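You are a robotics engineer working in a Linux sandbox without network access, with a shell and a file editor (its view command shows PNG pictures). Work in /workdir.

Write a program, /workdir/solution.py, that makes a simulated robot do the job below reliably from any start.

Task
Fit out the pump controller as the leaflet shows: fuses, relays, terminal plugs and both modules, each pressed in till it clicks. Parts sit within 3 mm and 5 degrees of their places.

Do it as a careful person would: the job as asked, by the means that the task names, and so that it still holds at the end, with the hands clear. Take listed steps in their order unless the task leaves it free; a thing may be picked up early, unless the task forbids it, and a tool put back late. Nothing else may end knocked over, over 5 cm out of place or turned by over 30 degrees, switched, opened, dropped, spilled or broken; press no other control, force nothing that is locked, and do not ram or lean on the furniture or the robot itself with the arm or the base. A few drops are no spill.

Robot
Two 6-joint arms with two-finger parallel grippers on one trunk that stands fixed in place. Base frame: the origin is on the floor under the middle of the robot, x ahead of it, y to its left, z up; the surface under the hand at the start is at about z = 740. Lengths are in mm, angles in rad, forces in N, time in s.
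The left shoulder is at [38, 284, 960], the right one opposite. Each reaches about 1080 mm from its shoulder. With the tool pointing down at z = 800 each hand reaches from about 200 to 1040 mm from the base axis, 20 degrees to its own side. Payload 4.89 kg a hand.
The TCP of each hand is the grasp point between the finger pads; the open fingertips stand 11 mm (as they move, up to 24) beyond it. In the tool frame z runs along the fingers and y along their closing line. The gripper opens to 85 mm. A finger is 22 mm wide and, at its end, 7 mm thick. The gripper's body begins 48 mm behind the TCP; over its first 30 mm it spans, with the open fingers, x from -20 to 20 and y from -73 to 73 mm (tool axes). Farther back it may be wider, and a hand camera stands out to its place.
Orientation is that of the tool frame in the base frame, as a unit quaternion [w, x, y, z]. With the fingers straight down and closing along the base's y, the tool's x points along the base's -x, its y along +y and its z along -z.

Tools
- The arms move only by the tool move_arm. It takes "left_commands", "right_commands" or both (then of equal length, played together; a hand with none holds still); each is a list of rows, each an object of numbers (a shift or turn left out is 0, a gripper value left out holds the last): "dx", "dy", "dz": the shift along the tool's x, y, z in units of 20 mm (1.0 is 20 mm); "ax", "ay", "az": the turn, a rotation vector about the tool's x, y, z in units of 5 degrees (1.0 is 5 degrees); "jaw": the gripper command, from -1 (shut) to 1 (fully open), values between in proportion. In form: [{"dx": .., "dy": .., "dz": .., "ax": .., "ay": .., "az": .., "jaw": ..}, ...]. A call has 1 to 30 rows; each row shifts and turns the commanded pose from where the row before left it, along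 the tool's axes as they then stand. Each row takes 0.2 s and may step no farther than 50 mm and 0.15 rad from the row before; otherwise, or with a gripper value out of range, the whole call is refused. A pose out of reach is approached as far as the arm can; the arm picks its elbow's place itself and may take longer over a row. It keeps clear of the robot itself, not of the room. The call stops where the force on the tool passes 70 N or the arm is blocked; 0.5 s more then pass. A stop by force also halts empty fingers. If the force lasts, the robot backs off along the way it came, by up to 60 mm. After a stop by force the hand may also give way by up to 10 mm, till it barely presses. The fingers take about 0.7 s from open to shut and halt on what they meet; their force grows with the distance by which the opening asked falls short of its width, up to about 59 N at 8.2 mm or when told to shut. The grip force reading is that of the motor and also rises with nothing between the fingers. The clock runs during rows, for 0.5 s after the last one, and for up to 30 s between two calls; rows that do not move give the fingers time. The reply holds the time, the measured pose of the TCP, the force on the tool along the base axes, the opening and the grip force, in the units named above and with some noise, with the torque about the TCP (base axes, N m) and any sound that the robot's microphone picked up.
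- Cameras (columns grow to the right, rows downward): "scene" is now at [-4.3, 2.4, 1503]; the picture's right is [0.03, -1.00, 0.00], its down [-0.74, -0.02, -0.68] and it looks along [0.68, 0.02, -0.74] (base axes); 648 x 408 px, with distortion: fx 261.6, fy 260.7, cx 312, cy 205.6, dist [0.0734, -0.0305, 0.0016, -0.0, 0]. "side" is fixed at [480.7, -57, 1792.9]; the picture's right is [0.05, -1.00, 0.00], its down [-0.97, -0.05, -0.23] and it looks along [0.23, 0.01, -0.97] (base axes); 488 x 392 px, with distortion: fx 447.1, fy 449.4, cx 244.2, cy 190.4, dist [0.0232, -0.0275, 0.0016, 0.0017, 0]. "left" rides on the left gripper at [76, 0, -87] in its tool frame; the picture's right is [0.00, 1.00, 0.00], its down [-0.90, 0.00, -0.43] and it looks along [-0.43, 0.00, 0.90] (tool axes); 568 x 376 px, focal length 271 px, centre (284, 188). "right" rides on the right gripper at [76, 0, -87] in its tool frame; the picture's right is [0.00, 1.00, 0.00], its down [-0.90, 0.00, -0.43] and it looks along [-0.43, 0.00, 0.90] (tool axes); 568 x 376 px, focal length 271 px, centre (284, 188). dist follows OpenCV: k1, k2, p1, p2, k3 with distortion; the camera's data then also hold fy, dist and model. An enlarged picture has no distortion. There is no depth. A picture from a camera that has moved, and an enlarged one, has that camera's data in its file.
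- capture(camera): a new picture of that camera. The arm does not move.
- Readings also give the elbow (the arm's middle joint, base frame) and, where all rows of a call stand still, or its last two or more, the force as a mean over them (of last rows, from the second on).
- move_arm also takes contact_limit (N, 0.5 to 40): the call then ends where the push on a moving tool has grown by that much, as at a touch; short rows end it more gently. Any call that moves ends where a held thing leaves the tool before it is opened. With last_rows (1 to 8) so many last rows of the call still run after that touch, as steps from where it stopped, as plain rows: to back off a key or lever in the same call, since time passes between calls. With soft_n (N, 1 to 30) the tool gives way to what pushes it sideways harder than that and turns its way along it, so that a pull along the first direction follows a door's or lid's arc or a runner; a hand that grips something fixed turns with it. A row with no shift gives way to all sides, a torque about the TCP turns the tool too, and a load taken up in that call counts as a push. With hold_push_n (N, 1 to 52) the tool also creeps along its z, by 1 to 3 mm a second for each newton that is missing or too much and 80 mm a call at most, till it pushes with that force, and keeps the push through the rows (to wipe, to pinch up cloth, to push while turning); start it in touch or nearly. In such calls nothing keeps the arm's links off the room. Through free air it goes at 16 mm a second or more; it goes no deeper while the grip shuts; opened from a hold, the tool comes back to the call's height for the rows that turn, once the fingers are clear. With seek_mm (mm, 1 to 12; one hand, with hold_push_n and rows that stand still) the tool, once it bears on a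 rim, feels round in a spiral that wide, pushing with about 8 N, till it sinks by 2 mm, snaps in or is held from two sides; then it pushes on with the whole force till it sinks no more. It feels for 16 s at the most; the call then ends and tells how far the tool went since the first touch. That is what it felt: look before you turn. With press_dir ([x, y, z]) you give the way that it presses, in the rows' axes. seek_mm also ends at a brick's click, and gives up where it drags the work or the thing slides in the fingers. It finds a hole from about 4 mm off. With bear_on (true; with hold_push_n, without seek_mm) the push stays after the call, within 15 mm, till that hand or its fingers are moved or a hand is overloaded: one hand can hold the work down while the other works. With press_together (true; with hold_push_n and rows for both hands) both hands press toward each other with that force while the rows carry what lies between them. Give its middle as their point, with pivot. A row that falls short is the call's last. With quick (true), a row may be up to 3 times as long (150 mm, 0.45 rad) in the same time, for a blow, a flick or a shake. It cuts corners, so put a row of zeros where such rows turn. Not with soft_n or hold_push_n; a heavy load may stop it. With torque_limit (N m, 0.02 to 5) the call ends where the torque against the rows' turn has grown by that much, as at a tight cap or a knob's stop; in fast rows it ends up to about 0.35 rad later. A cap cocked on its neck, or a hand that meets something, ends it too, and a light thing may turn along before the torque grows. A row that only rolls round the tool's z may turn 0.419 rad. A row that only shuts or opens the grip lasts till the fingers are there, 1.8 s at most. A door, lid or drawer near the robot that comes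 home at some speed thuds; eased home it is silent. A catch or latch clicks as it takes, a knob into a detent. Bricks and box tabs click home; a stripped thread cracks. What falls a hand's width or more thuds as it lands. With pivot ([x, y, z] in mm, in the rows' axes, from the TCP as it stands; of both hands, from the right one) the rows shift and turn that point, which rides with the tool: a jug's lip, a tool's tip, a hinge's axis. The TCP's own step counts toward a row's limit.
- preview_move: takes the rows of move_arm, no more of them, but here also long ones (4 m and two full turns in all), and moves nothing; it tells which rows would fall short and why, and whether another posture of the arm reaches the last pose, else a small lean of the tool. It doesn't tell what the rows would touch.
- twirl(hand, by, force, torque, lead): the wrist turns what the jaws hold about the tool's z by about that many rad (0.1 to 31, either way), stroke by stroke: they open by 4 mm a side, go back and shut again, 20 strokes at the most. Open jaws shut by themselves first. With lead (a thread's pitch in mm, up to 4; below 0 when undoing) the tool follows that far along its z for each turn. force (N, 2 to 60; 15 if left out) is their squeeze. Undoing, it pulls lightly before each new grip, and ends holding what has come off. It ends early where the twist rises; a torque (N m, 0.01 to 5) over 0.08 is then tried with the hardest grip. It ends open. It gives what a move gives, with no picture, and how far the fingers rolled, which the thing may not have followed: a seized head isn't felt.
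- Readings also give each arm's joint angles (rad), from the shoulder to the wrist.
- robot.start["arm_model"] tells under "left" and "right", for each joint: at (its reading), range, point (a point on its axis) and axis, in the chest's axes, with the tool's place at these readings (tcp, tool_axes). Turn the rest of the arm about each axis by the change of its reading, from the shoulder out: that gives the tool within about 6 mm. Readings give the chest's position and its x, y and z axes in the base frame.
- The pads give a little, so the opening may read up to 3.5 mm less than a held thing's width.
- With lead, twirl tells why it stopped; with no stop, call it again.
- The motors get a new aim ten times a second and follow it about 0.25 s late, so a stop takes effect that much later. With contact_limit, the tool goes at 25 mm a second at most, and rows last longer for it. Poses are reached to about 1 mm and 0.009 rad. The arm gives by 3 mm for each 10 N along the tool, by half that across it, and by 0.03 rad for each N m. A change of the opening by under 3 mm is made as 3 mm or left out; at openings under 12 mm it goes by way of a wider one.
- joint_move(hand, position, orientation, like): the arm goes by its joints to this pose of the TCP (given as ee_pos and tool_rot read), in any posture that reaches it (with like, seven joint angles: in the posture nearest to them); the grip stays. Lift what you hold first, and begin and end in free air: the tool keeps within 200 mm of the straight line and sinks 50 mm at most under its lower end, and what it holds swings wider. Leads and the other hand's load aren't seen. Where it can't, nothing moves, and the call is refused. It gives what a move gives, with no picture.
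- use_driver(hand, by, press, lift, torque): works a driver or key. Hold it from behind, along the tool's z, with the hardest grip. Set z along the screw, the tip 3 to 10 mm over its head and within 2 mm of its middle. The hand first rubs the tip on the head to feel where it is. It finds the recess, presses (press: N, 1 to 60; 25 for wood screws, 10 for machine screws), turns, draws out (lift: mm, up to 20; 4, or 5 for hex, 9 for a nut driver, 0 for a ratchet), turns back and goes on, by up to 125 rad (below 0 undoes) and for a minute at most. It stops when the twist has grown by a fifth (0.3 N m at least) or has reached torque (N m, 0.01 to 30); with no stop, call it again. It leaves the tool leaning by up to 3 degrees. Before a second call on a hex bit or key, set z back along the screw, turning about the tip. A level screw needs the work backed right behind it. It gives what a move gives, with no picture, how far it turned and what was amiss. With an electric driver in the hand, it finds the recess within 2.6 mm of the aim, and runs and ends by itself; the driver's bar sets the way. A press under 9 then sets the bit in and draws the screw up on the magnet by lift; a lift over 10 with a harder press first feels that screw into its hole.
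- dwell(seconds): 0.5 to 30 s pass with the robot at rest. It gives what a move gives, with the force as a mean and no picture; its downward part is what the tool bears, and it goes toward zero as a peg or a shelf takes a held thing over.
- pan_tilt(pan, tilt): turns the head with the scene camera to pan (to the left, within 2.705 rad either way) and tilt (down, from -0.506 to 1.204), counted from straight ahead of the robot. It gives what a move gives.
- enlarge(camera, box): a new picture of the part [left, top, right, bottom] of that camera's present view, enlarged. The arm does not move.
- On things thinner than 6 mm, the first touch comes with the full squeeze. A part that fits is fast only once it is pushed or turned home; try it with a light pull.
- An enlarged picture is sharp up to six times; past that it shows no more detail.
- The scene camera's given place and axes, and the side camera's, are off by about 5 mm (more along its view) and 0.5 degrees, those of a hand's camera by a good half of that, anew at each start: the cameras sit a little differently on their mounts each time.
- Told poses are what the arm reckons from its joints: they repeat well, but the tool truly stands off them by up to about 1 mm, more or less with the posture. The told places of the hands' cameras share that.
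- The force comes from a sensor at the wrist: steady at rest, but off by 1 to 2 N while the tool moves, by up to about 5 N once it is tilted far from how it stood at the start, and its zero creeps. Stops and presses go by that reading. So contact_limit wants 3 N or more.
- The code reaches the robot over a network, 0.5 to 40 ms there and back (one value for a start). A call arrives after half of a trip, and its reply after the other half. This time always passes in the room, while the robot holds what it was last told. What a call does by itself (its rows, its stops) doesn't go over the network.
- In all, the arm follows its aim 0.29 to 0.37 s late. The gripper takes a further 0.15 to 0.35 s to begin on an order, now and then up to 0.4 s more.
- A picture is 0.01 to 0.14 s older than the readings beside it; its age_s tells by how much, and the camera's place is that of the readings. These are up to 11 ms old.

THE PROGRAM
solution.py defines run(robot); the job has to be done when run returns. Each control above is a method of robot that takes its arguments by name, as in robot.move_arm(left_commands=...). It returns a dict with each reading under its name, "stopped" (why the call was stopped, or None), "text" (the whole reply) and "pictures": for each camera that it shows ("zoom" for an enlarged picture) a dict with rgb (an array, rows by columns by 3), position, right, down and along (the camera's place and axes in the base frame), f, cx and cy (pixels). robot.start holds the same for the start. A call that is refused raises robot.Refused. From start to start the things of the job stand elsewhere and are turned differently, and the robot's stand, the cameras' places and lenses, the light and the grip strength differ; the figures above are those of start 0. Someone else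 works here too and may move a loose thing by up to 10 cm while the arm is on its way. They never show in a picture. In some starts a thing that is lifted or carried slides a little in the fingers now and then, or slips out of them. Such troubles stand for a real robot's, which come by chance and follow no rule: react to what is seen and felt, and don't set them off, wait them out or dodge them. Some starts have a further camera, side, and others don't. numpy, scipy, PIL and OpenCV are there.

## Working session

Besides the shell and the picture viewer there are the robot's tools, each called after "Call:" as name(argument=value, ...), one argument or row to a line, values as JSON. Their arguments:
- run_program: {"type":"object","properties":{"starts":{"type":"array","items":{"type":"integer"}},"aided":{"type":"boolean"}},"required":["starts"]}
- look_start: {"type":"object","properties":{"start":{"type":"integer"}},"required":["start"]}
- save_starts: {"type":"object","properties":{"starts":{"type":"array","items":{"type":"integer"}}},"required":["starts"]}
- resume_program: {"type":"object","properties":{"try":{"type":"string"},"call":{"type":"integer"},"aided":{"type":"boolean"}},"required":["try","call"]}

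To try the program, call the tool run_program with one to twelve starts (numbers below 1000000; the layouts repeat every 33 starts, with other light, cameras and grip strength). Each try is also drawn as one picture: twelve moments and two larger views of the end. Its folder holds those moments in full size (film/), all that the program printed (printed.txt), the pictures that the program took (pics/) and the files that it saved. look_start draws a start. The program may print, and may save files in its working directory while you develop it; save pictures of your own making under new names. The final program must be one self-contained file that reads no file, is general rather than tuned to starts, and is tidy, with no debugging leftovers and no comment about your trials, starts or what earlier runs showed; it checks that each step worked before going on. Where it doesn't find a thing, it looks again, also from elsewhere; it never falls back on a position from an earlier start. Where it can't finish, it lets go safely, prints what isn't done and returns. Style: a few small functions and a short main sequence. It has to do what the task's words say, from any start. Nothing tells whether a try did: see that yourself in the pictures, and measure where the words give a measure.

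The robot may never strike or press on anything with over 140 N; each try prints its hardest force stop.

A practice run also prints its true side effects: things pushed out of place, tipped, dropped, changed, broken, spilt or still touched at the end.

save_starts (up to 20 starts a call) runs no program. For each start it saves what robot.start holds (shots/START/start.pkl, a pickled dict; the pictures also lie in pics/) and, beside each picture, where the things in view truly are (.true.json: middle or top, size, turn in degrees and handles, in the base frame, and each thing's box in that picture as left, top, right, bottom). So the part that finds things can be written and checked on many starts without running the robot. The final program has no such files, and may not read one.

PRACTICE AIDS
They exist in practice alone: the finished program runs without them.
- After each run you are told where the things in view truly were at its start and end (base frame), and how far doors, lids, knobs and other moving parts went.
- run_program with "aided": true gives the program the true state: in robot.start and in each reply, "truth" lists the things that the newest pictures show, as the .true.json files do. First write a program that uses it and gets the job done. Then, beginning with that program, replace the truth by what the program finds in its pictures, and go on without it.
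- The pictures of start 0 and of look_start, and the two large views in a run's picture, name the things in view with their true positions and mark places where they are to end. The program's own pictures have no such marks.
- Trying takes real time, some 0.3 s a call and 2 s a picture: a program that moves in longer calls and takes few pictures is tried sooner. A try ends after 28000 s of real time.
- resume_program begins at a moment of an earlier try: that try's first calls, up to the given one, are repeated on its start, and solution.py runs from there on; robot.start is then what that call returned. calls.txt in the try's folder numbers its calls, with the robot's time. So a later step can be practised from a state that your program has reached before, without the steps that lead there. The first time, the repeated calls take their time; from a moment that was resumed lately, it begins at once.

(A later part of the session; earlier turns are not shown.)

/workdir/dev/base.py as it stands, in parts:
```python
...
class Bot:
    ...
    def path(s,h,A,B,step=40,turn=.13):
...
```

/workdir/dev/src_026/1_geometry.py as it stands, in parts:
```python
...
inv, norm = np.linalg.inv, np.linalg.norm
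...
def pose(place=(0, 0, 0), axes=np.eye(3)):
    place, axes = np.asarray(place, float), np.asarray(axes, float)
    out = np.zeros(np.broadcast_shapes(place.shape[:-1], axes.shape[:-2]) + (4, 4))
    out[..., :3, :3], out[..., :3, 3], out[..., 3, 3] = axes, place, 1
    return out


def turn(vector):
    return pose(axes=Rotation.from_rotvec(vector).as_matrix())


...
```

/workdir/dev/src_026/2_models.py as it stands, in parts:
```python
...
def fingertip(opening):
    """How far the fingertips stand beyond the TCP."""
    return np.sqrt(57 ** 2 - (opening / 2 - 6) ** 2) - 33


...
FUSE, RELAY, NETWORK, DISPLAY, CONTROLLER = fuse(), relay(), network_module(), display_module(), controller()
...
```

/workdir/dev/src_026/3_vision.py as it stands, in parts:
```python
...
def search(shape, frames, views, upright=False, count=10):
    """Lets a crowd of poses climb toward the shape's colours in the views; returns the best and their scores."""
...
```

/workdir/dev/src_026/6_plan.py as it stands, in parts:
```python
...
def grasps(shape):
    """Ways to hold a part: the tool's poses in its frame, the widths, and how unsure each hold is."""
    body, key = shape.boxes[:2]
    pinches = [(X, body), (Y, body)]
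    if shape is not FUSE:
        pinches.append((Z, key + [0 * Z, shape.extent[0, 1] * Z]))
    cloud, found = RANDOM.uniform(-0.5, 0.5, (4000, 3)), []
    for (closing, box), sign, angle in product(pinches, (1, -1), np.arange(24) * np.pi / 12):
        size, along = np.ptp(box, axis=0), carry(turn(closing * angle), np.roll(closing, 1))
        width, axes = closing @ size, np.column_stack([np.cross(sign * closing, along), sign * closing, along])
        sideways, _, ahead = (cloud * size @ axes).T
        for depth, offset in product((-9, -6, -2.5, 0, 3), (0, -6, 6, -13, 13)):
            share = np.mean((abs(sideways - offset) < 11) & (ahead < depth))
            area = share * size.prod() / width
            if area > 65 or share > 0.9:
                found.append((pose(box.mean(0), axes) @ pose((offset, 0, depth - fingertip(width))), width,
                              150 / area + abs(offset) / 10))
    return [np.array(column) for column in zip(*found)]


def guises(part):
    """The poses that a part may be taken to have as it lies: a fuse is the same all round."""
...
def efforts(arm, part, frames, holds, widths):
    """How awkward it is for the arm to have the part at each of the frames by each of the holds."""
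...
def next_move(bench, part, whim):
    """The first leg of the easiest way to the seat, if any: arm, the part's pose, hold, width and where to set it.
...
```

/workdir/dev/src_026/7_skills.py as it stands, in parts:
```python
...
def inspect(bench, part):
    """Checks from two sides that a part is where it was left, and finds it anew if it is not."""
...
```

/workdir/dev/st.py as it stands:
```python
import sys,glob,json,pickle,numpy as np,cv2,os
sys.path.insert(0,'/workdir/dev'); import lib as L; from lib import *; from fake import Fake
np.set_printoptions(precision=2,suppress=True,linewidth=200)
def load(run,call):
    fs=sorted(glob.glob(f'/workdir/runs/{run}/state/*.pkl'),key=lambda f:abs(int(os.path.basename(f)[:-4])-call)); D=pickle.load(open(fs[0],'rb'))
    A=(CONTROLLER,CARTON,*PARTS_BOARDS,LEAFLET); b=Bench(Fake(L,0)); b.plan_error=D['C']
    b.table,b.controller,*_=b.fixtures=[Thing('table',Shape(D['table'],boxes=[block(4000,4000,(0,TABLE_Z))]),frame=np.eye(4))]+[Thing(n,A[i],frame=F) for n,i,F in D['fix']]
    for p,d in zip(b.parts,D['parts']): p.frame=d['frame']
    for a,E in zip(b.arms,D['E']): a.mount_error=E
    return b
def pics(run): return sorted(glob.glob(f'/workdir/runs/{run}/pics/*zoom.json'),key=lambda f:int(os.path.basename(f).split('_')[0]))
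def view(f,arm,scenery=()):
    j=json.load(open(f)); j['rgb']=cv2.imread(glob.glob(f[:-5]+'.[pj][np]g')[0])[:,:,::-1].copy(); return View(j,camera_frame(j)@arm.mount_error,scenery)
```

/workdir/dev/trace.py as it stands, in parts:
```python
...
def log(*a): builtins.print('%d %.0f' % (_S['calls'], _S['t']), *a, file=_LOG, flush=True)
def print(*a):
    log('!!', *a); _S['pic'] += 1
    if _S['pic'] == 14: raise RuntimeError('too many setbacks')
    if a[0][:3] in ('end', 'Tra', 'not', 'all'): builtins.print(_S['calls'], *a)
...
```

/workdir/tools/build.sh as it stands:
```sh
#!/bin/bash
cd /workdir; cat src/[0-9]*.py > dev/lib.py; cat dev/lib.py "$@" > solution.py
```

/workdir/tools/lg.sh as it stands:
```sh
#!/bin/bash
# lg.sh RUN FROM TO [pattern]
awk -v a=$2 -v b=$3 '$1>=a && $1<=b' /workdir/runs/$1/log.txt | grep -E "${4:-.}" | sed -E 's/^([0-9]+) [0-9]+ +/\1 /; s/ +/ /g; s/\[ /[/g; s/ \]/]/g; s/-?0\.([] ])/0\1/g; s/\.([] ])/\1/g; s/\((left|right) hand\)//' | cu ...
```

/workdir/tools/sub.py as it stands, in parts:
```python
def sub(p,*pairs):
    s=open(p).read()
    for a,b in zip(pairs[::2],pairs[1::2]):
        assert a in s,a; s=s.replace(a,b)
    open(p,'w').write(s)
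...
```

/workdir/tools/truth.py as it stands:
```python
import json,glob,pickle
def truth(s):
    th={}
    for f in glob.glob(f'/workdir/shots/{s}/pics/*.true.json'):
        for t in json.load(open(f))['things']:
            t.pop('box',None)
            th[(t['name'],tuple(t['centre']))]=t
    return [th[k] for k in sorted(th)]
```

```bash
cd /workdir && cat tools/sub.py && cat > /tmp/t3.py <<'E'
import sys; sys.path.insert(0,'/workdir/dev')
from st import *
b=load('026_start48',257); part=b.parts[2]
for p in b.parts:
    if p is not part: p.frame=None
b.fixtures=[t for t in b.fixtures if t.name!='parts board']
holds,widths,risks=grasps(part.shape); print(len(holds))
for x in (930,960,990,1020):
  for y in (0,100,250):
    row=[]
    for yaw in np.radians((0,22,45,67,90,112,135,157)):
        part.frame=pose((x,y,745.1))@turn(Z*yaw)
        row.append(min((efforts(a,part,guises(part),holds,widths)+risks).min() for a in b.arms))
    print(x,y,np.array(row))
E
python3 /tmp/t3.py; python3 - <<'E'
import sys; sys.path.insert(0,'/workdir/tools')
from truth import truth
import inspect; print(inspect.getsource(truth))
E
```

```text
def sub(p,*pairs):
    s=open(p).read()
    for a,b in zip(pairs[::2],pairs[1::2]):
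        assert a in s,a; s=s.replace(a,b)
    open(p,'w').write(s)
def fun(p,name,new):
    import re
    s=open(p).read(); m=re.search(r'^( *)def %s\(.*?(?=\n\n\1(?:def |@)|\n\n\n|\n*\Z)'%name,s,re.S|re.M); assert m,name
    open(p,'w').write(s[:m.start()]+new.strip('\n')+s[m.end():])
452
930 0 [4.37 4.37 4.37 4.8  5.6  4.8  4.37 4.37]
930 100 [4.37 4.37 4.37 4.46 4.37 4.37 4.37 4.37]
930 250 [2.11 2.11 2.11 2.11 2.11 2.11 2.11 2.11]
960 0 [ inf  inf  inf 6.49  inf 6.49  inf  inf]
960 100 [4.37 4.37 5.46 5.46 5.46 4.37 4.37 4.37]
960 250 [2.68 2.68 2.68 3.75 3.75 2.68 2.68 2.68]
990 0 [inf inf inf inf inf inf inf inf]
990 100 [4.8   inf 6.49 5.89 6.49  inf  inf 4.8 ]
990 250 [4.37 4.37 4.37 5.46 5.46 4.37 4.37 4.37]
1020 0 [inf inf inf inf inf inf inf inf]
1020 100 [inf inf inf inf inf inf inf inf]
1020 250 [4.37 4.8  6.49 5.89 5.6  6.49 4.8  4.8 ]
def truth(s):
    th={}
    for f in glob.glob(f'/workdir/shots/{s}/pics/*.true.json'):
        for t in json.load(open(f))['things']:
            t.pop('box',None)
            th[(t['name'],tuple(t['centre']))]=t
    return [th[k] for k in sorted(th)]
```

```bash
cd /workdir && python3 - <<'E'
import sys,os; sys.path.insert(0,'/workdir/tools')
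from truth import truth
import numpy as np
rows=[]
for s in range(33):
    for t in truth(s):
        if any(k in t['name'] for k in ('fuse','relay','plug','module','display','network')) and 'carton' not in t['name'] and t['centre'][0]>925: rows.append((s,t['name'],np.round(t['centre'])))
for r in sorted(rows,key=lambda r:-np.hypot(r[2][0]-60,abs(r[2][1])-420))[:25]: print(r, round(np.hypot(r[2][0]-60,abs(r[2][1])-420)))
E
python3 - <<'E'
import sys; sys.path.insert(0,'/workdir/tools')
from sub import *
sub('/workdir/src/6_plan.py',"if area > 65 or share > 0.9:","if area > (25 if shape is FUSE else 65) or share > 0.9:")
E
tools/build.sh dev/trace.py; python3 /tmp/t3.py
```

```text
(13, 'pump relay', array([998., 112., 751.])) 987
(23, 'pump relay', array([995., 109., 751.])) 985
(6, 'pump relay', array([989.,  92., 751.])) 985
(15, 'pump fuse', array([955.,  18., 745.])) 981
(23, 'terminal plug', array([951., -54., 748.])) 963
(12, 'terminal plug', array([940.,  30., 748.])) 963
(18, 'pump fuse', array([941.,  54., 745.])) 954
(5, 'pump relay', array([939.,  57., 751.])) 951
(11, 'pump fuse', array([932.,  54., 745.])) 946
(15, 'display module', array([ 981., -218.,  751.])) 943
(28, 'network module', array([935.,  78., 749.])) 939
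(21, 'terminal plug', array([939., -95., 748.])) 937
(2, 'pump fuse', array([937.,  91., 745.])) 937
(5, 'terminal plug', array([930., -75., 748.])) 936
(13, 'terminal plug', array([ 954., -144.,  748.])) 936
(14, 'pump relay', array([932.,  84., 751.])) 934
(19, 'pump fuse', array([944., 127., 745.])) 931
(3, 'terminal plug', array([931., -97., 748.])) 929
(28, 'pump relay', array([946., 144., 751.])) 928
(9, 'network module', array([ 971., -252.,  749.])) 926
(6, 'pump relay', array([972., 260., 751.])) 926
(13, 'pump fuse', array([962., 217., 745.])) 925
(20, 'pump fuse', array([946., 166., 745.])) 922
(10, 'terminal plug', array([ 949., -182.,  748.])) 920
(7, 'terminal plug', array([ 942., -163.,  748.])) 919
932
930 0 [3.68 3.68 3.68 4.8  5.35 4.8  3.68 3.68]
930 100 [3.68 3.68 3.68 4.46 3.68 3.68 3.68 3.68]
930 250 [2.11 2.11 2.11 2.11 2.11 2.11 2.11 2.11]
960 0 [5.35 5.35 5.35 5.35 8.36 5.35 5.35 5.35]
960 100 [3.68 3.68 5.35 5.35 5.46 3.68 3.68 3.68]
960 250 [2.68 2.68 2.68 3.68 3.68 2.68 2.68 2.68]
990 0 [5.35 5.35 5.35 6.15 8.36 6.15 5.35 5.35]
990 100 [4.8  5.35 6.15 5.89 6.49 5.35 5.35 4.8 ]
990 250 [3.68 3.68 3.68 5.35 5.35 3.68 3.68 3.68]
1020 0 [6.15 6.15 6.15 8.36 8.36 8.36 6.15 6.15]
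1020 100 [5.35 6.15 8.36 8.36 8.36 6.15 5.35 5.35]
1020 250 [3.68 4.8  5.35 5.89 5.6  5.35 4.8  3.68]
```

```bash
cd /workdir && tools/build.sh dev/trace.py && python3 -m py_compile solution.py && df -h /workdir | tail -1
```

```text
/dev/vda        252G  6.3G   75G   8% /
```

Call:
run_program(
  starts=[49,50,51,52,53,56,57],
)

```text
start 49: the program crashed; ended at 2701 s after 1689 calls; force stops 1, the hardest at 70 N; side effects: none; picture: runs/027_start49/film.png
truly, at the start (base frame, mm): pump controller middle [700.0, -34.0, 762.0], turned -171.0 degrees; pump relay middle [803.0, 200.0, 761.0], turned 22.0 degrees; pump fuse middle [755.0, 264.0, 755.0], turned 117.0 degrees; pump relay middle [829.0, 301.0, 763.0], turned 68.0 degrees; pump fuse middle [720.0, 270.0, 762.0], turned -75.0 degrees; pump relay middle [663.0, 198.0, 751.0], turned 121.0 degrees; pump fuse middle [873.0, 287.0, 745.0], turned -47.0 degrees; terminal plug middle [707.0, -223.0, 758.0], turned -51.0 degrees; terminal plug middle [689.0, -468.0, 748.0], turned -116.0 degrees; terminal plug middle [615.0, -257.0, 758.0], turned 76.0 degrees; network module middle [710.0, -414.0, 753.0], turned -163.0 degrees; display module middle [811.0, -211.0, 752.0], turned -26.0 degrees; parts board middle [704.0, -304.0, 751.0], turned -89.0 degrees; parts board middle [772.0, 248.0, 751.0], turned -69.0 degrees; stock carton middle [780.0, 480.0, 770.0], turned -87.0 degrees
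truly, at the end (base frame, mm): pump controller middle [700.0, -34.0, 762.0], turned -171.0 degrees; pump relay middle [804.0, 200.0, 761.0], turned 22.0 degrees; pump fuse middle [764.0, -20.0, 767.0], turned -171.0 degrees; pump relay middle [829.0, 301.0, 763.0], turned 68.0 degrees; pump fuse middle [722.0, 270.0, 762.0], turned -70.0 degrees; pump relay middle [663.0, 198.0, 751.0], turned 121.0 degrees; pump fuse middle [818.0, -11.0, 767.0], turned -171.0 degrees; terminal plug middle [707.0, -223.0, 758.0], turned -51.0 degrees; terminal plug middle [689.0, -468.0, 748.0], turned -116.0 degrees; terminal plug middle [615.0, -257.0, 758.0], turned 76.0 degrees; network module middle [710.0, -414.0, 753.0], turned -163.0 degrees; display module middle [811.0, -211.0, 752.0], turned -26.0 degrees; leaflet middle [1044.0, -140.0, 873.0], turned -101.0 degrees; parts board middle [773.0, 248.0, 751.0], turned -69.0 degrees; parts board middle [704.0, -304.0, 751.0], turned -89.0 degrees; stock carton middle [780.0, 480.0, 770.0], turned -87.0 degrees
1689 Tra "ax", "ay", "az"), row)) for row in numbers] + [{"dx": 0}], **options)
           ~~~~~~~~~^^^^^^^^^^^^^^^^^^^^^^^^^^^^^^^^^^^^^^^^^^^^^^^^^^^^^^^^^^^^^^^^^^^^^^^^^^^^^^^^^^^^^^^^^^^^^^^^^^^^
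  File "solution.py", line 701, in send
    reply = self.robot.move_arm(**{self.side + "_commands": rows[first:first + 30]}, **options)
  File "solution.py", line 1394, in call
    if _S['t'] > 2700: raise RuntimeError('too long')
                       ^^^^^^^^^^^^^^^^^^^^^^^^^^^^^^
RuntimeError: too long

Traceback (most recent call last):
  File "solution.py", line 1471, in run
    import resource; print('end sb=%d t=%.0f cpu=%.0f mem=%d' % (_S['pic'] - 1, _S['t'], time.process_time(), resource.getrusage(0).ru_maxrss / 1024))
                     ~~~~~^^^^^^^^^^^^^^^^^^^^^^^^^^^^^^^^^^^^^^^^^^^^^^^^^^^^^^^^^^^^^^^^^^^^^^^^^^^^^^^^^^^^^^^^^^^^^^^^^^^^^^^^^^^^^^^^^^^^^^^^^^^^
  File "solution.py", line 1376, in print
    if _S['pic'] == 14: raise RuntimeError('too many setbacks')
                        ^^^^^^^^^^^^^^^^^^^^^^^^^^^^^^^^^^^^^^^
RuntimeError: too many setbacks

start 50: the program ran to its end; ended at 1016 s after 618 calls; force stops 2, the hardest at 141 N; side effects: none; picture: runs/027_start50/film.png
truly, at the start (base frame, mm): pump controller middle [813.0, 102.0, 762.0], turned -89.0 degrees; pump relay middle [698.0, 453.0, 761.0], turned 27.0 degrees; pump fuse middle [768.0, 504.0, 745.0], turned -96.0 degrees; pump relay middle [670.0, 121.0, 751.0], turned 40.0 degrees; pump fuse middle [812.0, 489.0, 745.0], turned -167.0 degrees; pump relay middle [948.0, 388.0, 751.0], turned 100.0 degrees; pump fuse middle [929.0, 500.0, 745.0], turned -55.0 degrees; terminal plug middle [657.0, -11.0, 748.0], turned 170.0 degrees; terminal plug middle [806.0, -296.0, 748.0], turned 157.0 degrees; terminal plug middle [742.0, -153.0, 758.0], turned -73.0 degrees; network module middle [949.0, -212.0, 755.0], turned 17.0 degrees; display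 module middle [652.0, -276.0, 751.0], turned 92.0 degrees; parts board middle [780.0, 369.0, 751.0], turned -92.0 degrees; parts board middle [834.0, -177.0, 751.0], turned -89.0 degrees; stock carton middle [780.0, 630.0, 770.0], turned -87.0 degrees; stock carton middle [780.0, -430.0, 770.0], turned -92.0 degrees
truly, at the end (base frame, mm): pump controller middle [814.0, 102.0, 762.0], turned -89.0 degrees; pump relay middle [698.0, 453.0, 761.0], turned 27.0 degrees; pump fuse middle [808.0, 167.0, 767.0], turned 91.0 degrees; pump relay middle [670.0, 121.0, 751.0], turned 40.0 degrees; pump fuse middle [495.0, -14.0, 745.0], turned 2.0 degrees; pump relay middle [948.0, 388.0, 751.0], turned 100.0 degrees; pump fuse middle [807.0, 222.0, 767.0], turned 91.0 degrees; terminal plug middle [657.0, -11.0, 748.0], turned 170.0 degrees; terminal plug middle [806.0, -296.0, 748.0], turned 157.0 degrees; terminal plug middle [742.0, -153.0, 758.0], turned -73.0 degrees; network module middle [949.0, -212.0, 755.0], turned 17.0 degrees; display module middle [652.0, -276.0, 751.0], turned 92.0 degrees; parts board middle [834.0, -177.0, 751.0], turned -89.0 degrees
618 Tra ^^^
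  File "solution.py", line 1361, in run
    while to_do and fit(bench, to_do[0]):
                    ~~~^^^^^^^^^^^^^^^^^
  File "solution.py", line 1406, in g
    r = f(*a, **k)
  File "solution.py", line 1342, in fit
    print(f"{part.name}: {trouble}")
    ~~~~~^^^^^^^^^^^^^^^^^^^^^^^^^^^
  File "solution.py", line 1376, in print
    if _S['pic'] == 14: raise RuntimeError('too many setbacks')
                        ^^^^^^^^^^^^^^^^^^^^^^^^^^^^^^^^^^^^^^^
RuntimeError: too many setbacks

618 end sb=14 t=1016 cpu=129 mem=336

start 51: the program ran to its end; ended at 1465 s after 877 calls; force stops 1, the hardest at 98 N; side effects: none; picture: runs/027_start51/film.png
truly, at the start (base frame, mm): pump controller middle [728.0, -41.0, 762.0], turned 5.0 degrees; pump relay middle [668.0, 347.0, 751.0], turned -92.0 degrees; pump fuse middle [668.0, 177.0, 745.0], turned 1.0 degrees; pump relay middle [802.0, 248.0, 761.0], turned -2.0 degrees; pump fuse middle [924.0, 230.0, 745.0], turned 136.0 degrees; pump relay middle [773.0, 131.0, 751.0], turned 149.0 degrees; pump fuse middle [941.0, 54.0, 745.0], turned 160.0 degrees; terminal plug middle [860.0, -173.0, 751.0], turned -15.0 degrees; terminal plug middle [663.0, -375.0, 748.0], turned -17.0 degrees; terminal plug middle [844.0, -396.0, 748.0], turned 77.0 degrees; network module middle [713.0, -351.0, 759.0], turned -90.0 degrees; display module middle [785.0, -219.0, 763.0], turned 171.0 degrees; parts board middle [800.0, -285.0, 751.0], turned -90.0 degrees; parts board middle [800.0, 285.0, 751.0], turned -90.0 degrees; stock carton middle [780.0, -530.0, 770.0], turned -92.0 degrees
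truly, at the end (base frame, mm): pump controller middle [728.0, -41.0, 762.0], turned 5.0 degrees; pump relay middle [659.0, 0.0, 781.0], turned 5.0 degrees; pump fuse middle [664.0, -52.0, 767.0], turned 5.0 degrees; pump relay middle [604.0, -5.0, 781.0], turned 5.0 degrees; pump fuse middle [610.0, -57.0, 767.0], turned -175.0 degrees; pump relay middle [714.0, 5.0, 782.0], turned 5.0 degrees; pump fuse middle [719.0, -46.0, 767.0], turned -175.0 degrees; terminal plug middle [614.0, -109.0, 769.0], turned 5.0 degrees; terminal plug middle [674.0, -103.0, 769.0], turned 5.0 degrees; terminal plug middle [742.0, -97.0, 769.0], turned 6.0 degrees; network module middle [781.0, 12.0, 780.0], turned 5.0 degrees; display module middle [831.0, -68.0, 769.0], turned 5.0 degrees; stock carton middle [780.0, 530.0, 770.0], turned -87.0 degrees; stock carton middle [780.0, -530.0, 770.0], turned -92.0 degrees
877 all parts are home
877 end sb=6 t=1465 cpu=129 mem=353

start 52: the program crashed; ended at 1697 s after 1028 calls; force stops 3, the hardest at 162 N; side effects: none; picture: runs/027_start52/film.png
truly, at the start (base frame, mm): pump controller middle [696.0, 15.0, 762.0], turned 24.0 degrees; pump relay middle [714.0, 467.0, 751.0], turned -9.0 degrees; pump fuse middle [930.0, 362.0, 745.0], turned 117.0 degrees; pump relay middle [732.0, 219.0, 751.0], turned -69.0 degrees; pump fuse middle [801.0, 350.0, 755.0], turned -18.0 degrees; pump relay middle [917.0, 312.0, 751.0], turned -9.0 degrees; pump fuse middle [944.0, 127.0, 745.0], turned 59.0 degrees; terminal plug middle [739.0, -229.0, 758.0], turned 144.0 degrees; terminal plug middle [929.0, -122.0, 748.0], turned 109.0 degrees; terminal plug middle [869.0, -281.0, 755.0], turned 159.0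 degrees; network module middle [650.0, -344.0, 749.0], turned -37.0 degrees; display module middle [811.0, -341.0, 751.0], turned -177.0 degrees; parts board middle [763.0, -240.0, 751.0], turned -90.0 degrees; stock carton middle [780.0, -480.0, 770.0], turned -92.0 degrees; parts board middle [797.0, 342.0, 751.0], turned -90.0 degrees; stock carton middle [950.0, -470.0, 770.0], turned -85.0 degrees
truly, at the end (base frame, mm): pump controller middle [696.0, 15.0, 762.0], turned 24.0 degrees; pump relay middle [567.0, 9.0, 781.0], turned 24.0 degrees; pump fuse middle [589.0, -38.0, 767.0], turned 24.0 degrees; pump relay middle [667.0, 54.0, 781.0], turned 24.0 degrees; pump fuse middle [689.0, 7.0, 767.0], turned 24.0 degrees; pump relay middle [617.0, 32.0, 781.0], turned 24.0 degrees; pump fuse middle [639.0, -16.0, 767.0], turned -156.0 degrees; terminal plug middle [610.0, -86.0, 769.0], turned 25.0 degrees; terminal plug middle [665.0, -61.0, 769.0], turned 24.0 degrees; terminal plug middle [727.0, -33.0, 769.0], turned 24.0 degrees; network module middle [729.0, 82.0, 780.0], turned 24.0 degrees; display module middle [802.0, 23.0, 769.0], turned 24.0 degrees; stock carton middle [780.0, 580.0, 770.0], turned -87.0 degrees; stock carton middle [780.0, -480.0, 770.0], turned -92.0 degrees
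1028 all parts are home
Traceback (most recent call last):
  File "solution.py", line 1471, in run
    import resource; print('end sb=%d t=%.0f cpu=%.0f mem=%d' % (_S['pic'] - 1, _S['t'], time.process_time(), resource.getrusage(0).ru_maxrss / 1024))
                     ~~~~~^^^^^^^^^^^^^^^^^^^^^^^^^^^^^^^^^^^^^^^^^^^^^^^^^^^^^^^^^^^^^^^^^^^^^^^^^^^^^^^^^^^^^^^^^^^^^^^^^^^^^^^^^^^^^^^^^^^^^^^^^^^^
  File "solution.py", line 1376, in print
    if _S['pic'] == 14: raise RuntimeError('too many setbacks')
                        ^^^^^^^^^^^^^^^^^^^^^^^^^^^^^^^^^^^^^^^
RuntimeError: too many setbacks

start 53: the program ran to its end; ended at 1501 s after 935 calls; force stops 0; side effects: none; picture: runs/027_start53/film.png
truly, at the start (base frame, mm): pump controller middle [790.0, 50.0, 762.0], turned -90.0 degrees; pump relay middle [726.0, 235.0, 757.0], turned -1.0 degrees; pump fuse middle [824.0, 440.0, 745.0], turned 174.0 degrees; pump relay middle [940.0, 331.0, 751.0], turned 116.0 degrees; pump fuse middle [653.0, 211.0, 745.0], turned 142.0 degrees; pump relay middle [945.0, 272.0, 751.0], turned -142.0 degrees; pump fuse middle [946.0, 166.0, 745.0], turned 97.0 degrees; terminal plug middle [901.0, 63.0, 748.0], turned -101.0 degrees; terminal plug middle [893.0, -331.0, 748.0], turned 25.0 degrees; terminal plug middle [888.0, -258.0, 748.0], turned -94.0 degrees; network module middle [690.0, -157.0, 759.0], turned 69.0 degrees; display module middle [745.0, -352.0, 751.0], turned -173.0 degrees; parts board middle [781.0, -232.0, 751.0], turned -92.0 degrees; parts board middle [800.0, 335.0, 751.0], turned -90.0 degrees
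truly, at the end (base frame, mm): pump controller middle [790.0, 50.0, 762.0], turned -90.0 degrees; pump relay middle [838.0, 115.0, 781.0], turned -90.0 degrees; pump fuse middle [786.0, 60.0, 767.0], turned -90.0 degrees; pump relay middle [838.0, 60.0, 781.0], turned -90.0 degrees; pump fuse middle [786.0, 115.0, 768.0], turned -90.0 degrees; pump relay middle [838.0, 170.0, 782.0], turned -90.0 degrees; pump fuse middle [786.0, 170.0, 767.0], turned 90.0 degrees; terminal plug middle [734.0, 170.0, 769.0], turned -91.0 degrees; terminal plug middle [734.0, 110.0, 769.0], turned -90.0 degrees; terminal plug middle [734.0, 42.0, 769.0], turned -90.0 degrees; network module middle [838.0, -7.0, 780.0], turned -90.0 degrees; display module middle [754.0, -50.0, 769.0], turned -90.0 degrees; stock carton middle [780.0, 580.0, 770.0], turned -87.0 degrees; stock carton middle [780.0, -480.0, 770.0], turned -92.0 degrees
935 all parts are home
935 end sb=3 t=1501 cpu=166 mem=336

start 56: the program ran to its end; ended at 791 s after 486 calls; force stops 6, the hardest at 91 N; side effects: ctl fuse3 is still touched; picture: runs/027_start56/film.png
truly, at the start (base frame, mm): pump controller middle [840.0, 50.0, 762.0], turned -90.0 degrees; pump relay middle [995.0, 109.0, 751.0], turned 115.0 degrees; pump fuse middle [898.0, 421.0, 755.0], turned -68.0 degrees; pump relay middle [830.0, 437.0, 761.0], turned 74.0 degrees; pump fuse middle [736.0, 261.0, 745.0], turned -81.0 degrees; pump relay middle [718.0, 39.0, 751.0], turned 137.0 degrees; pump fuse middle [711.0, 396.0, 745.0], turned 83.0 degrees; terminal plug middle [951.0, -54.0, 748.0], turned 127.0 degrees; terminal plug middle [922.0, -311.0, 758.0], turned -63.0 degrees; terminal plug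 middle [815.0, -345.0, 748.0], turned 21.0 degrees; network module middle [717.0, -224.0, 749.0], turned 127.0 degrees; display module middle [740.0, -313.0, 755.0], turned 170.0 degrees; parts board middle [850.0, -235.0, 751.0], turned -90.0 degrees
truly, at the end (base frame, mm): pump controller middle [840.0, 50.0, 762.0], turned -90.0 degrees; pump relay middle [995.0, 109.0, 751.0], turned 115.0 degrees; pump fuse middle [898.0, 421.0, 755.0], turned -68.0 degrees; pump relay middle [830.0, 437.0, 761.0], turned 74.0 degrees; pump fuse middle [836.0, 170.0, 767.0], turned -90.0 degrees; pump relay middle [718.0, 39.0, 751.0], turned 137.0 degrees; pump fuse middle [722.0, 395.0, 745.0], turned 83.0 degrees; terminal plug middle [951.0, -54.0, 748.0], turned 127.0 degrees; terminal plug middle [922.0, -311.0, 758.0], turned -63.0 degrees; terminal plug middle [815.0, -345.0, 748.0], turned 21.0 degrees; network module middle [717.0, -224.0, 749.0], turned 127.0 degrees; display module middle [740.0, -313.0, 755.0], turned 170.0 degrees; parts board middle [897.0, 347.0, 751.0], turned -95.0 degrees; stock carton middle [830.0, 580.0, 770.0], turned -87.0 degrees; stock carton middle [1000.0, 570.0, 770.0], turned -94.0 degrees
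486 Tra ^^^
  File "solution.py", line 1361, in run
    while to_do and fit(bench, to_do[0]):
                    ~~~^^^^^^^^^^^^^^^^^
  File "solution.py", line 1406, in g
    r = f(*a, **k)
  File "solution.py", line 1342, in fit
    print(f"{part.name}: {trouble}")
    ~~~~~^^^^^^^^^^^^^^^^^^^^^^^^^^^
  File "solution.py", line 1376, in print
    if _S['pic'] == 14: raise RuntimeError('too many setbacks')
                        ^^^^^^^^^^^^^^^^^^^^^^^^^^^^^^^^^^^^^^^
RuntimeError: too many setbacks

486 end sb=14 t=791 cpu=104 mem=336

start 57: the program ran to its end; ended at 1640 s after 1035 calls; force stops 3, the hardest at 70 N; side effects: none; picture: runs/027_start57/film.png
truly, at the start (base frame, mm): pump controller middle [790.0, 50.0, 762.0], turned -90.0 degrees; pump relay middle [876.0, 279.0, 761.0], turned -19.0 degrees; pump fuse middle [836.0, 460.0, 745.0], turned -141.0 degrees; pump relay middle [670.0, 87.0, 751.0], turned 152.0 degrees; pump fuse middle [769.0, 239.0, 745.0], turned -8.0 degrees; pump relay middle [652.0, 232.0, 751.0], turned -40.0 degrees; pump fuse middle [691.0, 347.0, 745.0], turned 58.0 degrees; terminal plug middle [917.0, -77.0, 748.0], turned 95.0 degrees; terminal plug middle [886.0, -226.0, 748.0], turned -7.0 degrees; terminal plug middle [667.0, -295.0, 758.0], turned 43.0 degrees; network module middle [657.0, -365.0, 755.0], turned -33.0 degrees; display module middle [656.0, -138.0, 751.0], turned -146.0 degrees; parts board middle [764.0, -275.0, 751.0], turned -94.0 degrees; parts board middle [801.0, 331.0, 751.0], turned -97.0 degrees; stock carton middle [780.0, -480.0, 770.0], turned -92.0 degrees; stock carton middle [780.0, 580.0, 770.0], turned -87.0 degrees
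truly, at the end (base frame, mm): pump controller middle [790.0, 50.0, 762.0], turned -90.0 degrees; pump relay middle [838.0, 170.0, 781.0], turned -90.0 degrees; pump fuse middle [786.0, 60.0, 767.0], turned 90.0 degrees; pump relay middle [838.0, 60.0, 781.0], turned -90.0 degrees; pump fuse middle [786.0, 115.0, 767.0], turned -90.0 degrees; pump relay middle [838.0, 115.0, 781.0], turned -90.0 degrees; pump fuse middle [786.0, 170.0, 767.0], turned -90.0 degrees; terminal plug middle [734.0, 170.0, 769.0], turned -90.0 degrees; terminal plug middle [734.0, 110.0, 769.0], turned -90.0 degrees; terminal plug middle [734.0, 42.0, 769.0], turned -90.0 degrees; network module middle [838.0, -7.0, 780.0], turned -90.0 degrees; display module middle [754.0, -50.0, 769.0], turned -90.0 degrees; stock carton middle [780.0, 580.0, 770.0], turned -87.0 degrees; stock carton middle [780.0, -480.0, 770.0], turned -92.0 degrees
1035 all parts are home
1035 end sb=10 t=1640 cpu=171 mem=336
```

```bash
cd /workdir; for s in 49 50 51 52 53 56 57; do echo == $s; tools/lg.sh 027_start$s 0 3000 '!!|passed|over|blocked' 170 | grep -v Tra | head -24; done
```

```text
== 49
390 mv l {} [889.7 283.6 772.3] F [-0.1 2 3.6] op 0.0 stopped in row 1 : the force on the tool passed its limit at 70 N (the readings are from after the stop)
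391 !! fuse: the fingers did not get hold of it
409 !! fuse: the fingers did not get hold of it
428 !! fuse: the fingers did not get hold of it
568 !! fuse: the fingers did not get hold of it
747 !! fuse: it is nowhere to be seen
974 !! fuse: it is nowhere to be seen
1132 !! fuse: it has moved
1177 !! fuse: the fingers did not get hold of it
1381 !! fuse: it is nowhere to be seen
1397 !! fuse: the fingers did not get hold of it
1442 !! fuse: the fingers did not get hold of it
1539 !! fuse: it has moved
1689 !! end sb=12 t=2701 cpu=326 mem=361
== 50
195 !! fuse: the fingers did not get hold of it
215 !! fuse: the fingers did not get hold of it
261 !! fuse: the fingers did not get hold of it
279 !! fuse: the fingers did not get hold of it
299 !! fuse: the fingers did not get hold of it
314 mv l {} [788.8 513.5 772.7] F [0.9 -0.1 3.2] op 0.0 stopped in row 2 : the force on the tool passed its limit at 70 N (the readings are from after the stop)
315 !! fuse: the fingers did not get hold of it
378 !! fuse: it has moved
394 !! fuse: the fingers did not get hold of it
410 !! fuse: the fingers did not get hold of it
427 !! fuse: the fingers did not get hold of it
558 !! fuse: it did not come up with the fingers
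581 !! fuse: the fingers did not get hold of it
600 !! fuse: the fingers did not get hold of it
617 mv l {} [496.3 -10.1 773] F [-2.1 -1 2.9] op 0.0 stopped in row 1 : the force on the tool passed its limit at 141 N (the readings are from after the stop)
618 !! fuse: the fingers did not get hold of it
618 !! end sb=14 t=1016 cpu=129 mem=336
== 51
164 !! fuse: the fingers did not get hold of it
183 !! fuse: the fingers did not get hold of it
201 mv l {} [931.9 238.5 773.6] F [-0.9 1.3 6.1] op 0.0 stopped in row 1 : the force on the tool passed its limit at 98 N (the readings are from after the stop)
202 !! fuse: the fingers did not get hold of it
271 !! fuse: the fingers did not get hold of it
293 !! fuse: the fingers did not get hold of it
311 !! fuse: the fingers did not get hold of it
877 !! all parts are home
877 !! end sb=6 t=1465 cpu=129 mem=353
== 52
166 !! fuse: the fingers did not get hold of it
186 !! fuse: the fingers did not get hold of it
207 !! fuse: the fingers did not get hold of it
225 !! fuse: the fingers did not get hold of it
341 mv l {} [801.4 347.8 781.1] F [-0.7 0.1 0.4] op 0.0 stopped in row 1 : the force on the tool passed its limit at 125 N (the readings are from after the stop)
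342 !! fuse: the fingers did not get hold of it
361 !! fuse: the fingers did not get hold of it
381 mv l {} [784.7 282.6 782.4] F [-1.1 0.8 5.2] op 0.0 stopped in row 2 : the force on the tool passed its limit at 70 N (the readings are from after the stop)
382 !! fuse: the fingers did not get hold of it
401 !! fuse: the fingers did not get hold of it
418 !! fuse: the fingers did not get hold of it
435 !! fuse: the fingers did not get hold of it
451 !! fuse: the fingers did not get hold of it
471 mv l {} [797.4 302.9 781.1] F [-0.6 0.6 0.3] op 0.0 stopped in row 2 : the force on the tool passed its limit at 162 N (the readings are from after the stop)
472 !! fuse: the fingers did not get hold of it
1028 !! all parts are home
1028 !! end sb=12 t=1697 cpu=157 mem=336
== 53
207 !! fuse: the fingers did not get hold of it
648 !! orange plug: it has moved
727 !! blue plug: it has moved
935 !! all parts are home
935 !! end sb=3 t=1501 cpu=166 mem=336
== 56
186 !! fuse: the fingers did not get hold of it
206 mv l {} [746.4 263 773.2] F [-1.5 1.1 10.2] op 0.0 stopped in row 1 : the force on the tool passed its limit at 70 N (the readings are from after the stop)
207 !! fuse: the fingers did not get hold of it
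223 mv l {} [739.7 260.5 770] F [-0.6 -0.1 1.2] op 0.0 stopped in row 1 : the force on the tool passed its limit at 91 N (the readings are from after the stop)
224 !! fuse: the fingers did not get hold of it
241 !! fuse: the fingers did not get hold of it
258 !! fuse: the fingers did not get hold of it
274 mv l {} [680.8 241 770.9] F [-0.1 0.7 -0.1] op 0.0 stopped in row 2 : the force on the tool passed its limit at 70 N (the readings are from after the stop)
275 !! fuse: the fingers did not get hold of it
291 !! fuse: the fingers did not get hold of it
310 !! fuse: the fingers did not get hold of it
326 mv l {} [543.6 160.2 773.4] F [0.6 0.1 5.9] op 0.0 stopped in row 1 : the force on the tool passed its limit at 70 N (the readings are from after the stop)
327 !! fuse: the fingers did not get hold of it
344 !! fuse: the fingers did not get hold of it
359 mv l {} [544 167.5 773.5] F [-0.4 -0.2 6.4] op 0.0 stopped in row 2 : the force on the tool passed its limit at 70 N (the readings are from after the stop)
360 !! fuse: the fingers did not get hold of it
379 !! fuse: the fingers did not get hold of it
415 mv l {} [704 283.9 774.2] F [-0.2 1.2 -0.5] op 0.0 stopped in row 2 : the force on the tool passed its limit at 71 N (the readings are from after the stop)
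416 !! fuse: the fingers did not get hold of it
486 !! fuse: the fingers did not get hold of it
486 !! end sb=14 t=791 cpu=104 mem=336
== 57
167 !! fuse: the fingers did not get hold of it
187 mv l {} [678.9 340.2 772.1] F [-2.4 0.7 5.7] op 0.0 stopped in row 1 : the force on the tool passed its limit at 70 N (the readings are from after the stop)
188 !! fuse: the fingers did not get hold of it
204 !! fuse: the fingers did not get hold of it
223 !! fuse: it did not come up with the fingers
243 !! fuse: the fingers did not get hold of it
348 mv l {} [841.3 454.5 773.7] F [-0.4 -1.8 3.6] op 0.0 stopped in row 2 : the force on the tool passed its limit at 70 N (the readings are from after the stop)
349 !! fuse: the fingers did not get hold of it
365 !! fuse: the fingers did not get hold of it
383 !! fuse: the fingers did not get hold of it
402 !! fuse: the fingers did not get hold of it
422 mv l {} [859.5 441.6 774] F [-0.7 -1.3 4.3] op 0.0 stopped in row 1 : the force on the tool passed its limit at 70 N (the readings are from after the stop)
423 !! fuse: the fingers did not get hold of it
1035 !! all parts are home
1035 !! end sb=10 t=1640 cpu=171 mem=336
```

```bash
cd /workdir; tools/lg.sh 027_start52 140 230 'PLAN|!!|mv|glance' 190; echo; tools/lg.sh 027_start52 452 500 'PLAN|!!|mv|glance' 190; cat > /tmp/t4.py <<'E'
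import sys; sys.path.insert(0,'/workdir/dev')
from st import *
for run,call,i in (('027_start52',150,0),('027_start56',170,0),('027_start56',312,0),('027_start50',180,0)):
    b=load(run,call); part=b.parts[i]
    arm,F,H,w,stop=next_move(b,part,0); loc=inv(H)[:3,3]; T=F@H
    print(run,part.middle,'w',w,'tilt %.0f'%np.degrees(np.arccos(-T[2,2])),'off %.1f depth %.1f'%(-loc[0],fingertip(w)-loc[2]),'tcp',T[:3,3])
E
python3 /tmp/t4.py; sed -n '468,473p' runs/027_start52/calls.txt | cut -c1-250
```

```text
156 PLAN fuse left w 10 [930.3 361.7 744.8] 0 > 0 seat cpu 68
157 mv l {} [755.5 328.9 820.7] F [-0.5 0 0.2] op 18.5 
159 glance 0.79 [-0.1 -0.1 -0.1] 0.84 [-0.8 -0.1 1 0 -0.8 -0.1] 
165 mv l {} [930.7 361.2 768.8] F [0.2 0.5 -0.8] op 0.0 stopped in row 2 : the held thing left the tool
166 mv l {} [930.6 361.1 769.1] F [0.2 0.6 -0.5] op 17.9 
166 !! fuse: the fingers did not get hold of it
176 PLAN fuse left w 10 [965 380.2 744.9] 0 > 0 seat cpu 71
177 mv l {} [911.3 433.9 859.7] F [0.1 -0.1 0.1] op 17.9 
179 glance 0.80 [0 0.6 0] 0.79 [0.4 0.6 -0.9 0 0.1 -0.1] 
185 mv l {} [964.8 380.8 772.3] F [-0.2 0.5 1.1] op 0.0 stopped in row 2 : the held thing left the tool
186 mv l {} [964.8 380.8 772.2] F [0.1 0.9 -0.7] op 17.9 
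186 !! fuse: the fingers did not get hold of it
197 PLAN fuse left w 10 [971.3 383.2 745] 0 > 0 seat cpu 73
198 mv l {} [934.9 364.4 814.5] F [-0.3 -0.2 -0.2] op 17.9 
200 glance 0.81 [0 0.2 0] 0.80 [0.8 0.2 -1.4 0 0.8 0] 
206 mv l {} [971.5 383.4 772.4] F [0.4 1.3 5.1] op 0.0 
207 mv l {} [971.4 383.4 772.6] F [-0.2 0.6 0.1] op 17.9 
207 !! fuse: the fingers did not get hold of it
218 PLAN fuse left w 10 [965.1 379.2 744.8] 0 > 0 seat cpu 76
219 mv l {} [911.1 322.5 858.6] F [-0.2 0.5 -0.8] op 17.9 
221 glance 0.82 [0 0.2 0] 0.82 [0.1 0.3 -0.3 0 0 0.1] 
224 mv l {} [965.2 379.6 768.8] F [-0.1 0.8 -0.9] op 0.0 
225 mv l {} [965.3 379.5 768.8] F [-0.1 0.8 -0.8] op 17.9 
225 !! fuse: the fingers did not get hold of it

461 PLAN fuse left w 10 [797.8 303.8 754.7] 0 > 0 seat cpu 104
462 mv l {} [810.9 261.8 823.7] F [0.6 1.1 -1.6] op 17.9 
465 glance 0.78 [-0.5 0.5 -0.3] 0.77 [0.3 0.5 -1.6 0 0.6 -0.1] 
471 mv l {} [797.4 302.9 781.1] F [-0.6 0.6 0.3] op 0.0 stopped in row 2 : the force on the tool passed its limit at 162 N (the readings are from after the stop)
472 mv l {} [796.9 303.3 780.6] F [0.4 1.4 0.8] op 17.9 
472 !! fuse: the fingers did not get hold of it
482 PLAN fuse left w 10 [783.3 287.6 754.7] 0 > 0 seat cpu 106
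483 mv l {} [734.6 269.1 818.7] F [0 0.1 -0.3] op 17.9 
485 glance 0.80 [-0.1 0 -0.1] 0.80 [0.3 0 -0.8 0 -0.1 0] 
490 mv l {} [788.1 284.8 776] F [0.4 0.5 -0.2] op 9.9 
027_start52 [930.32 361.74 744.79] w 10.0 tilt 0 off 0.0 depth 0.0 tcp [930.31 361.77 768.78]
027_start56 [735.87 261.05 745.38] w 10.0 tilt 0 off 0.0 depth 0.0 tcp [735.88 261.   769.37]
027_start56 [540.22 164.97 745.15] w 10.0 tilt 0 off 0.0 depth 0.0 tcp [540.15 165.09 769.14]
027_start50 [806.1  222.06 766.98] w 10.0 tilt 30 off 6.0 depth 0.0 tcp [806.24 215.31 790.77]
468 824.6 s move_arm
469 827.0 s move_arm
470 828.1 s move_arm
471 829.3 s move_arm
472 830.9 s move_arm
473 833.4 s move_arm
```

```bash
cd /workdir; cat > /tmp/t5.py <<'E'
import re,glob,numpy as np
rows=[]
for f in sorted(glob.glob('/workdir/runs/0[12]*_start*/log.txt')):
    plan=None
    for l in open(f):
        m=re.search(r'PLAN (\w[\w ]*?) (left|right) w (\d+) \[([^\]]*)\] (-?\d+) > (-?\d+)',l.replace('.0 >',' >').replace('-0 ','0 '))
        if 'PLAN' in l: plan=m if m and m[1]=='fuse' else None; n=0; continue
        m=re.search(r'mv \w \{\} \[([^\]]*)\] F \[([^\]]*)\] op ([\d.]+)(.*)',l)
        if m and plan:
            n+=1
            if n==2:
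                z=float(m[1].split()[2]); c=float(plan[4].split()[2]); base=745 if c<748 else 755 if abs(c-755)<2 else None
                if base and int(plan[3])==10 and z<800: rows.append((abs(int(plan[5])),round(base+24-z,1),float(m[3]),re.findall(r'at (\d+) N',m[4]),f.split('/')[3]))
                plan=None
for tilt in sorted({r[0] for r in rows}):
    R=sorted(r for r in rows if r[0]==tilt)
    print('tilt',tilt,'ok depths',[r[1] for r in R if r[2]>6]); print('   missed',[(r[1],*r[3]) if r[3] else r[1] for r in R if r[2]<=6])
E
python3 /tmp/t5.py
```

```text
tilt 0 ok depths [-1.0, -0.4, -0.1, -0.1, 0.3, 1.4, 1.7, 1.7, 1.8, 1.9, 1.9, 2.0, 2.0, 2.1, 2.1, 2.2, 2.2, 2.2, 2.2, 2.2, 2.3, 2.3, 2.4, 2.4, 2.4, 2.4, 2.4, 2.4, 2.5, 2.5, 2.5, 2.6, 2.6, 2.6, 2.7, 2.7, 2.7, 2.7, 2.8, 2.8, 2.8, 2.8, 3.0, 3.0, 3.0, 3.0, 3.2, 3.3, 3.6]
   missed [(-5.2, '71'), -5.1, -5.0, (-5.0, '70'), -4.9, -4.7, -4.7, -4.7, -4.7, (-4.6, '98'), -4.5, -4.5, -4.5, -4.5, (-4.5, '70'), (-4.4, '70'), -4.3, -4.3, -4.3, -4.2, -4.2, (-4.2, '70'), -4.1, -4.0, (-4.0, '141'), -3.9, -3.9, -3.9, -3.9, -3.8, -3.8, -3.7, -3.7, -3.7, -3.7, (-3.7, '70'), -3.5, -3.4, (-3.4, '70'), -3.3, -2.1, (-2.1, '125'), (-2.1, '162'), (-1.9, '70'), (-1.0, '91'), -0.4, 0.0, 0.2, 0.2]
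tilt 1 ok depths [3.3]
   missed []
tilt 2 ok depths [2.8]
   missed []
tilt 15 ok depths [0.2, 0.6, 0.7, 0.7, 0.7, 0.7, 0.7, 1.0, 1.0, 1.1, 1.2, 1.2, 1.2, 1.2, 1.2, 1.2, 1.3, 1.3, 1.4, 1.5, 1.5, 1.6, 1.7, 1.8, 1.8, 2.1, 2.2, 2.2, 2.3]
   missed []
tilt 17 ok depths [0.2]
   missed [(-4.7, '70'), -3.3, (-3.3, '70'), -3.2, -3.1, -3.1, -3.1, (-3.1, '70')]
tilt 25 ok depths [6.8]
   missed []
```

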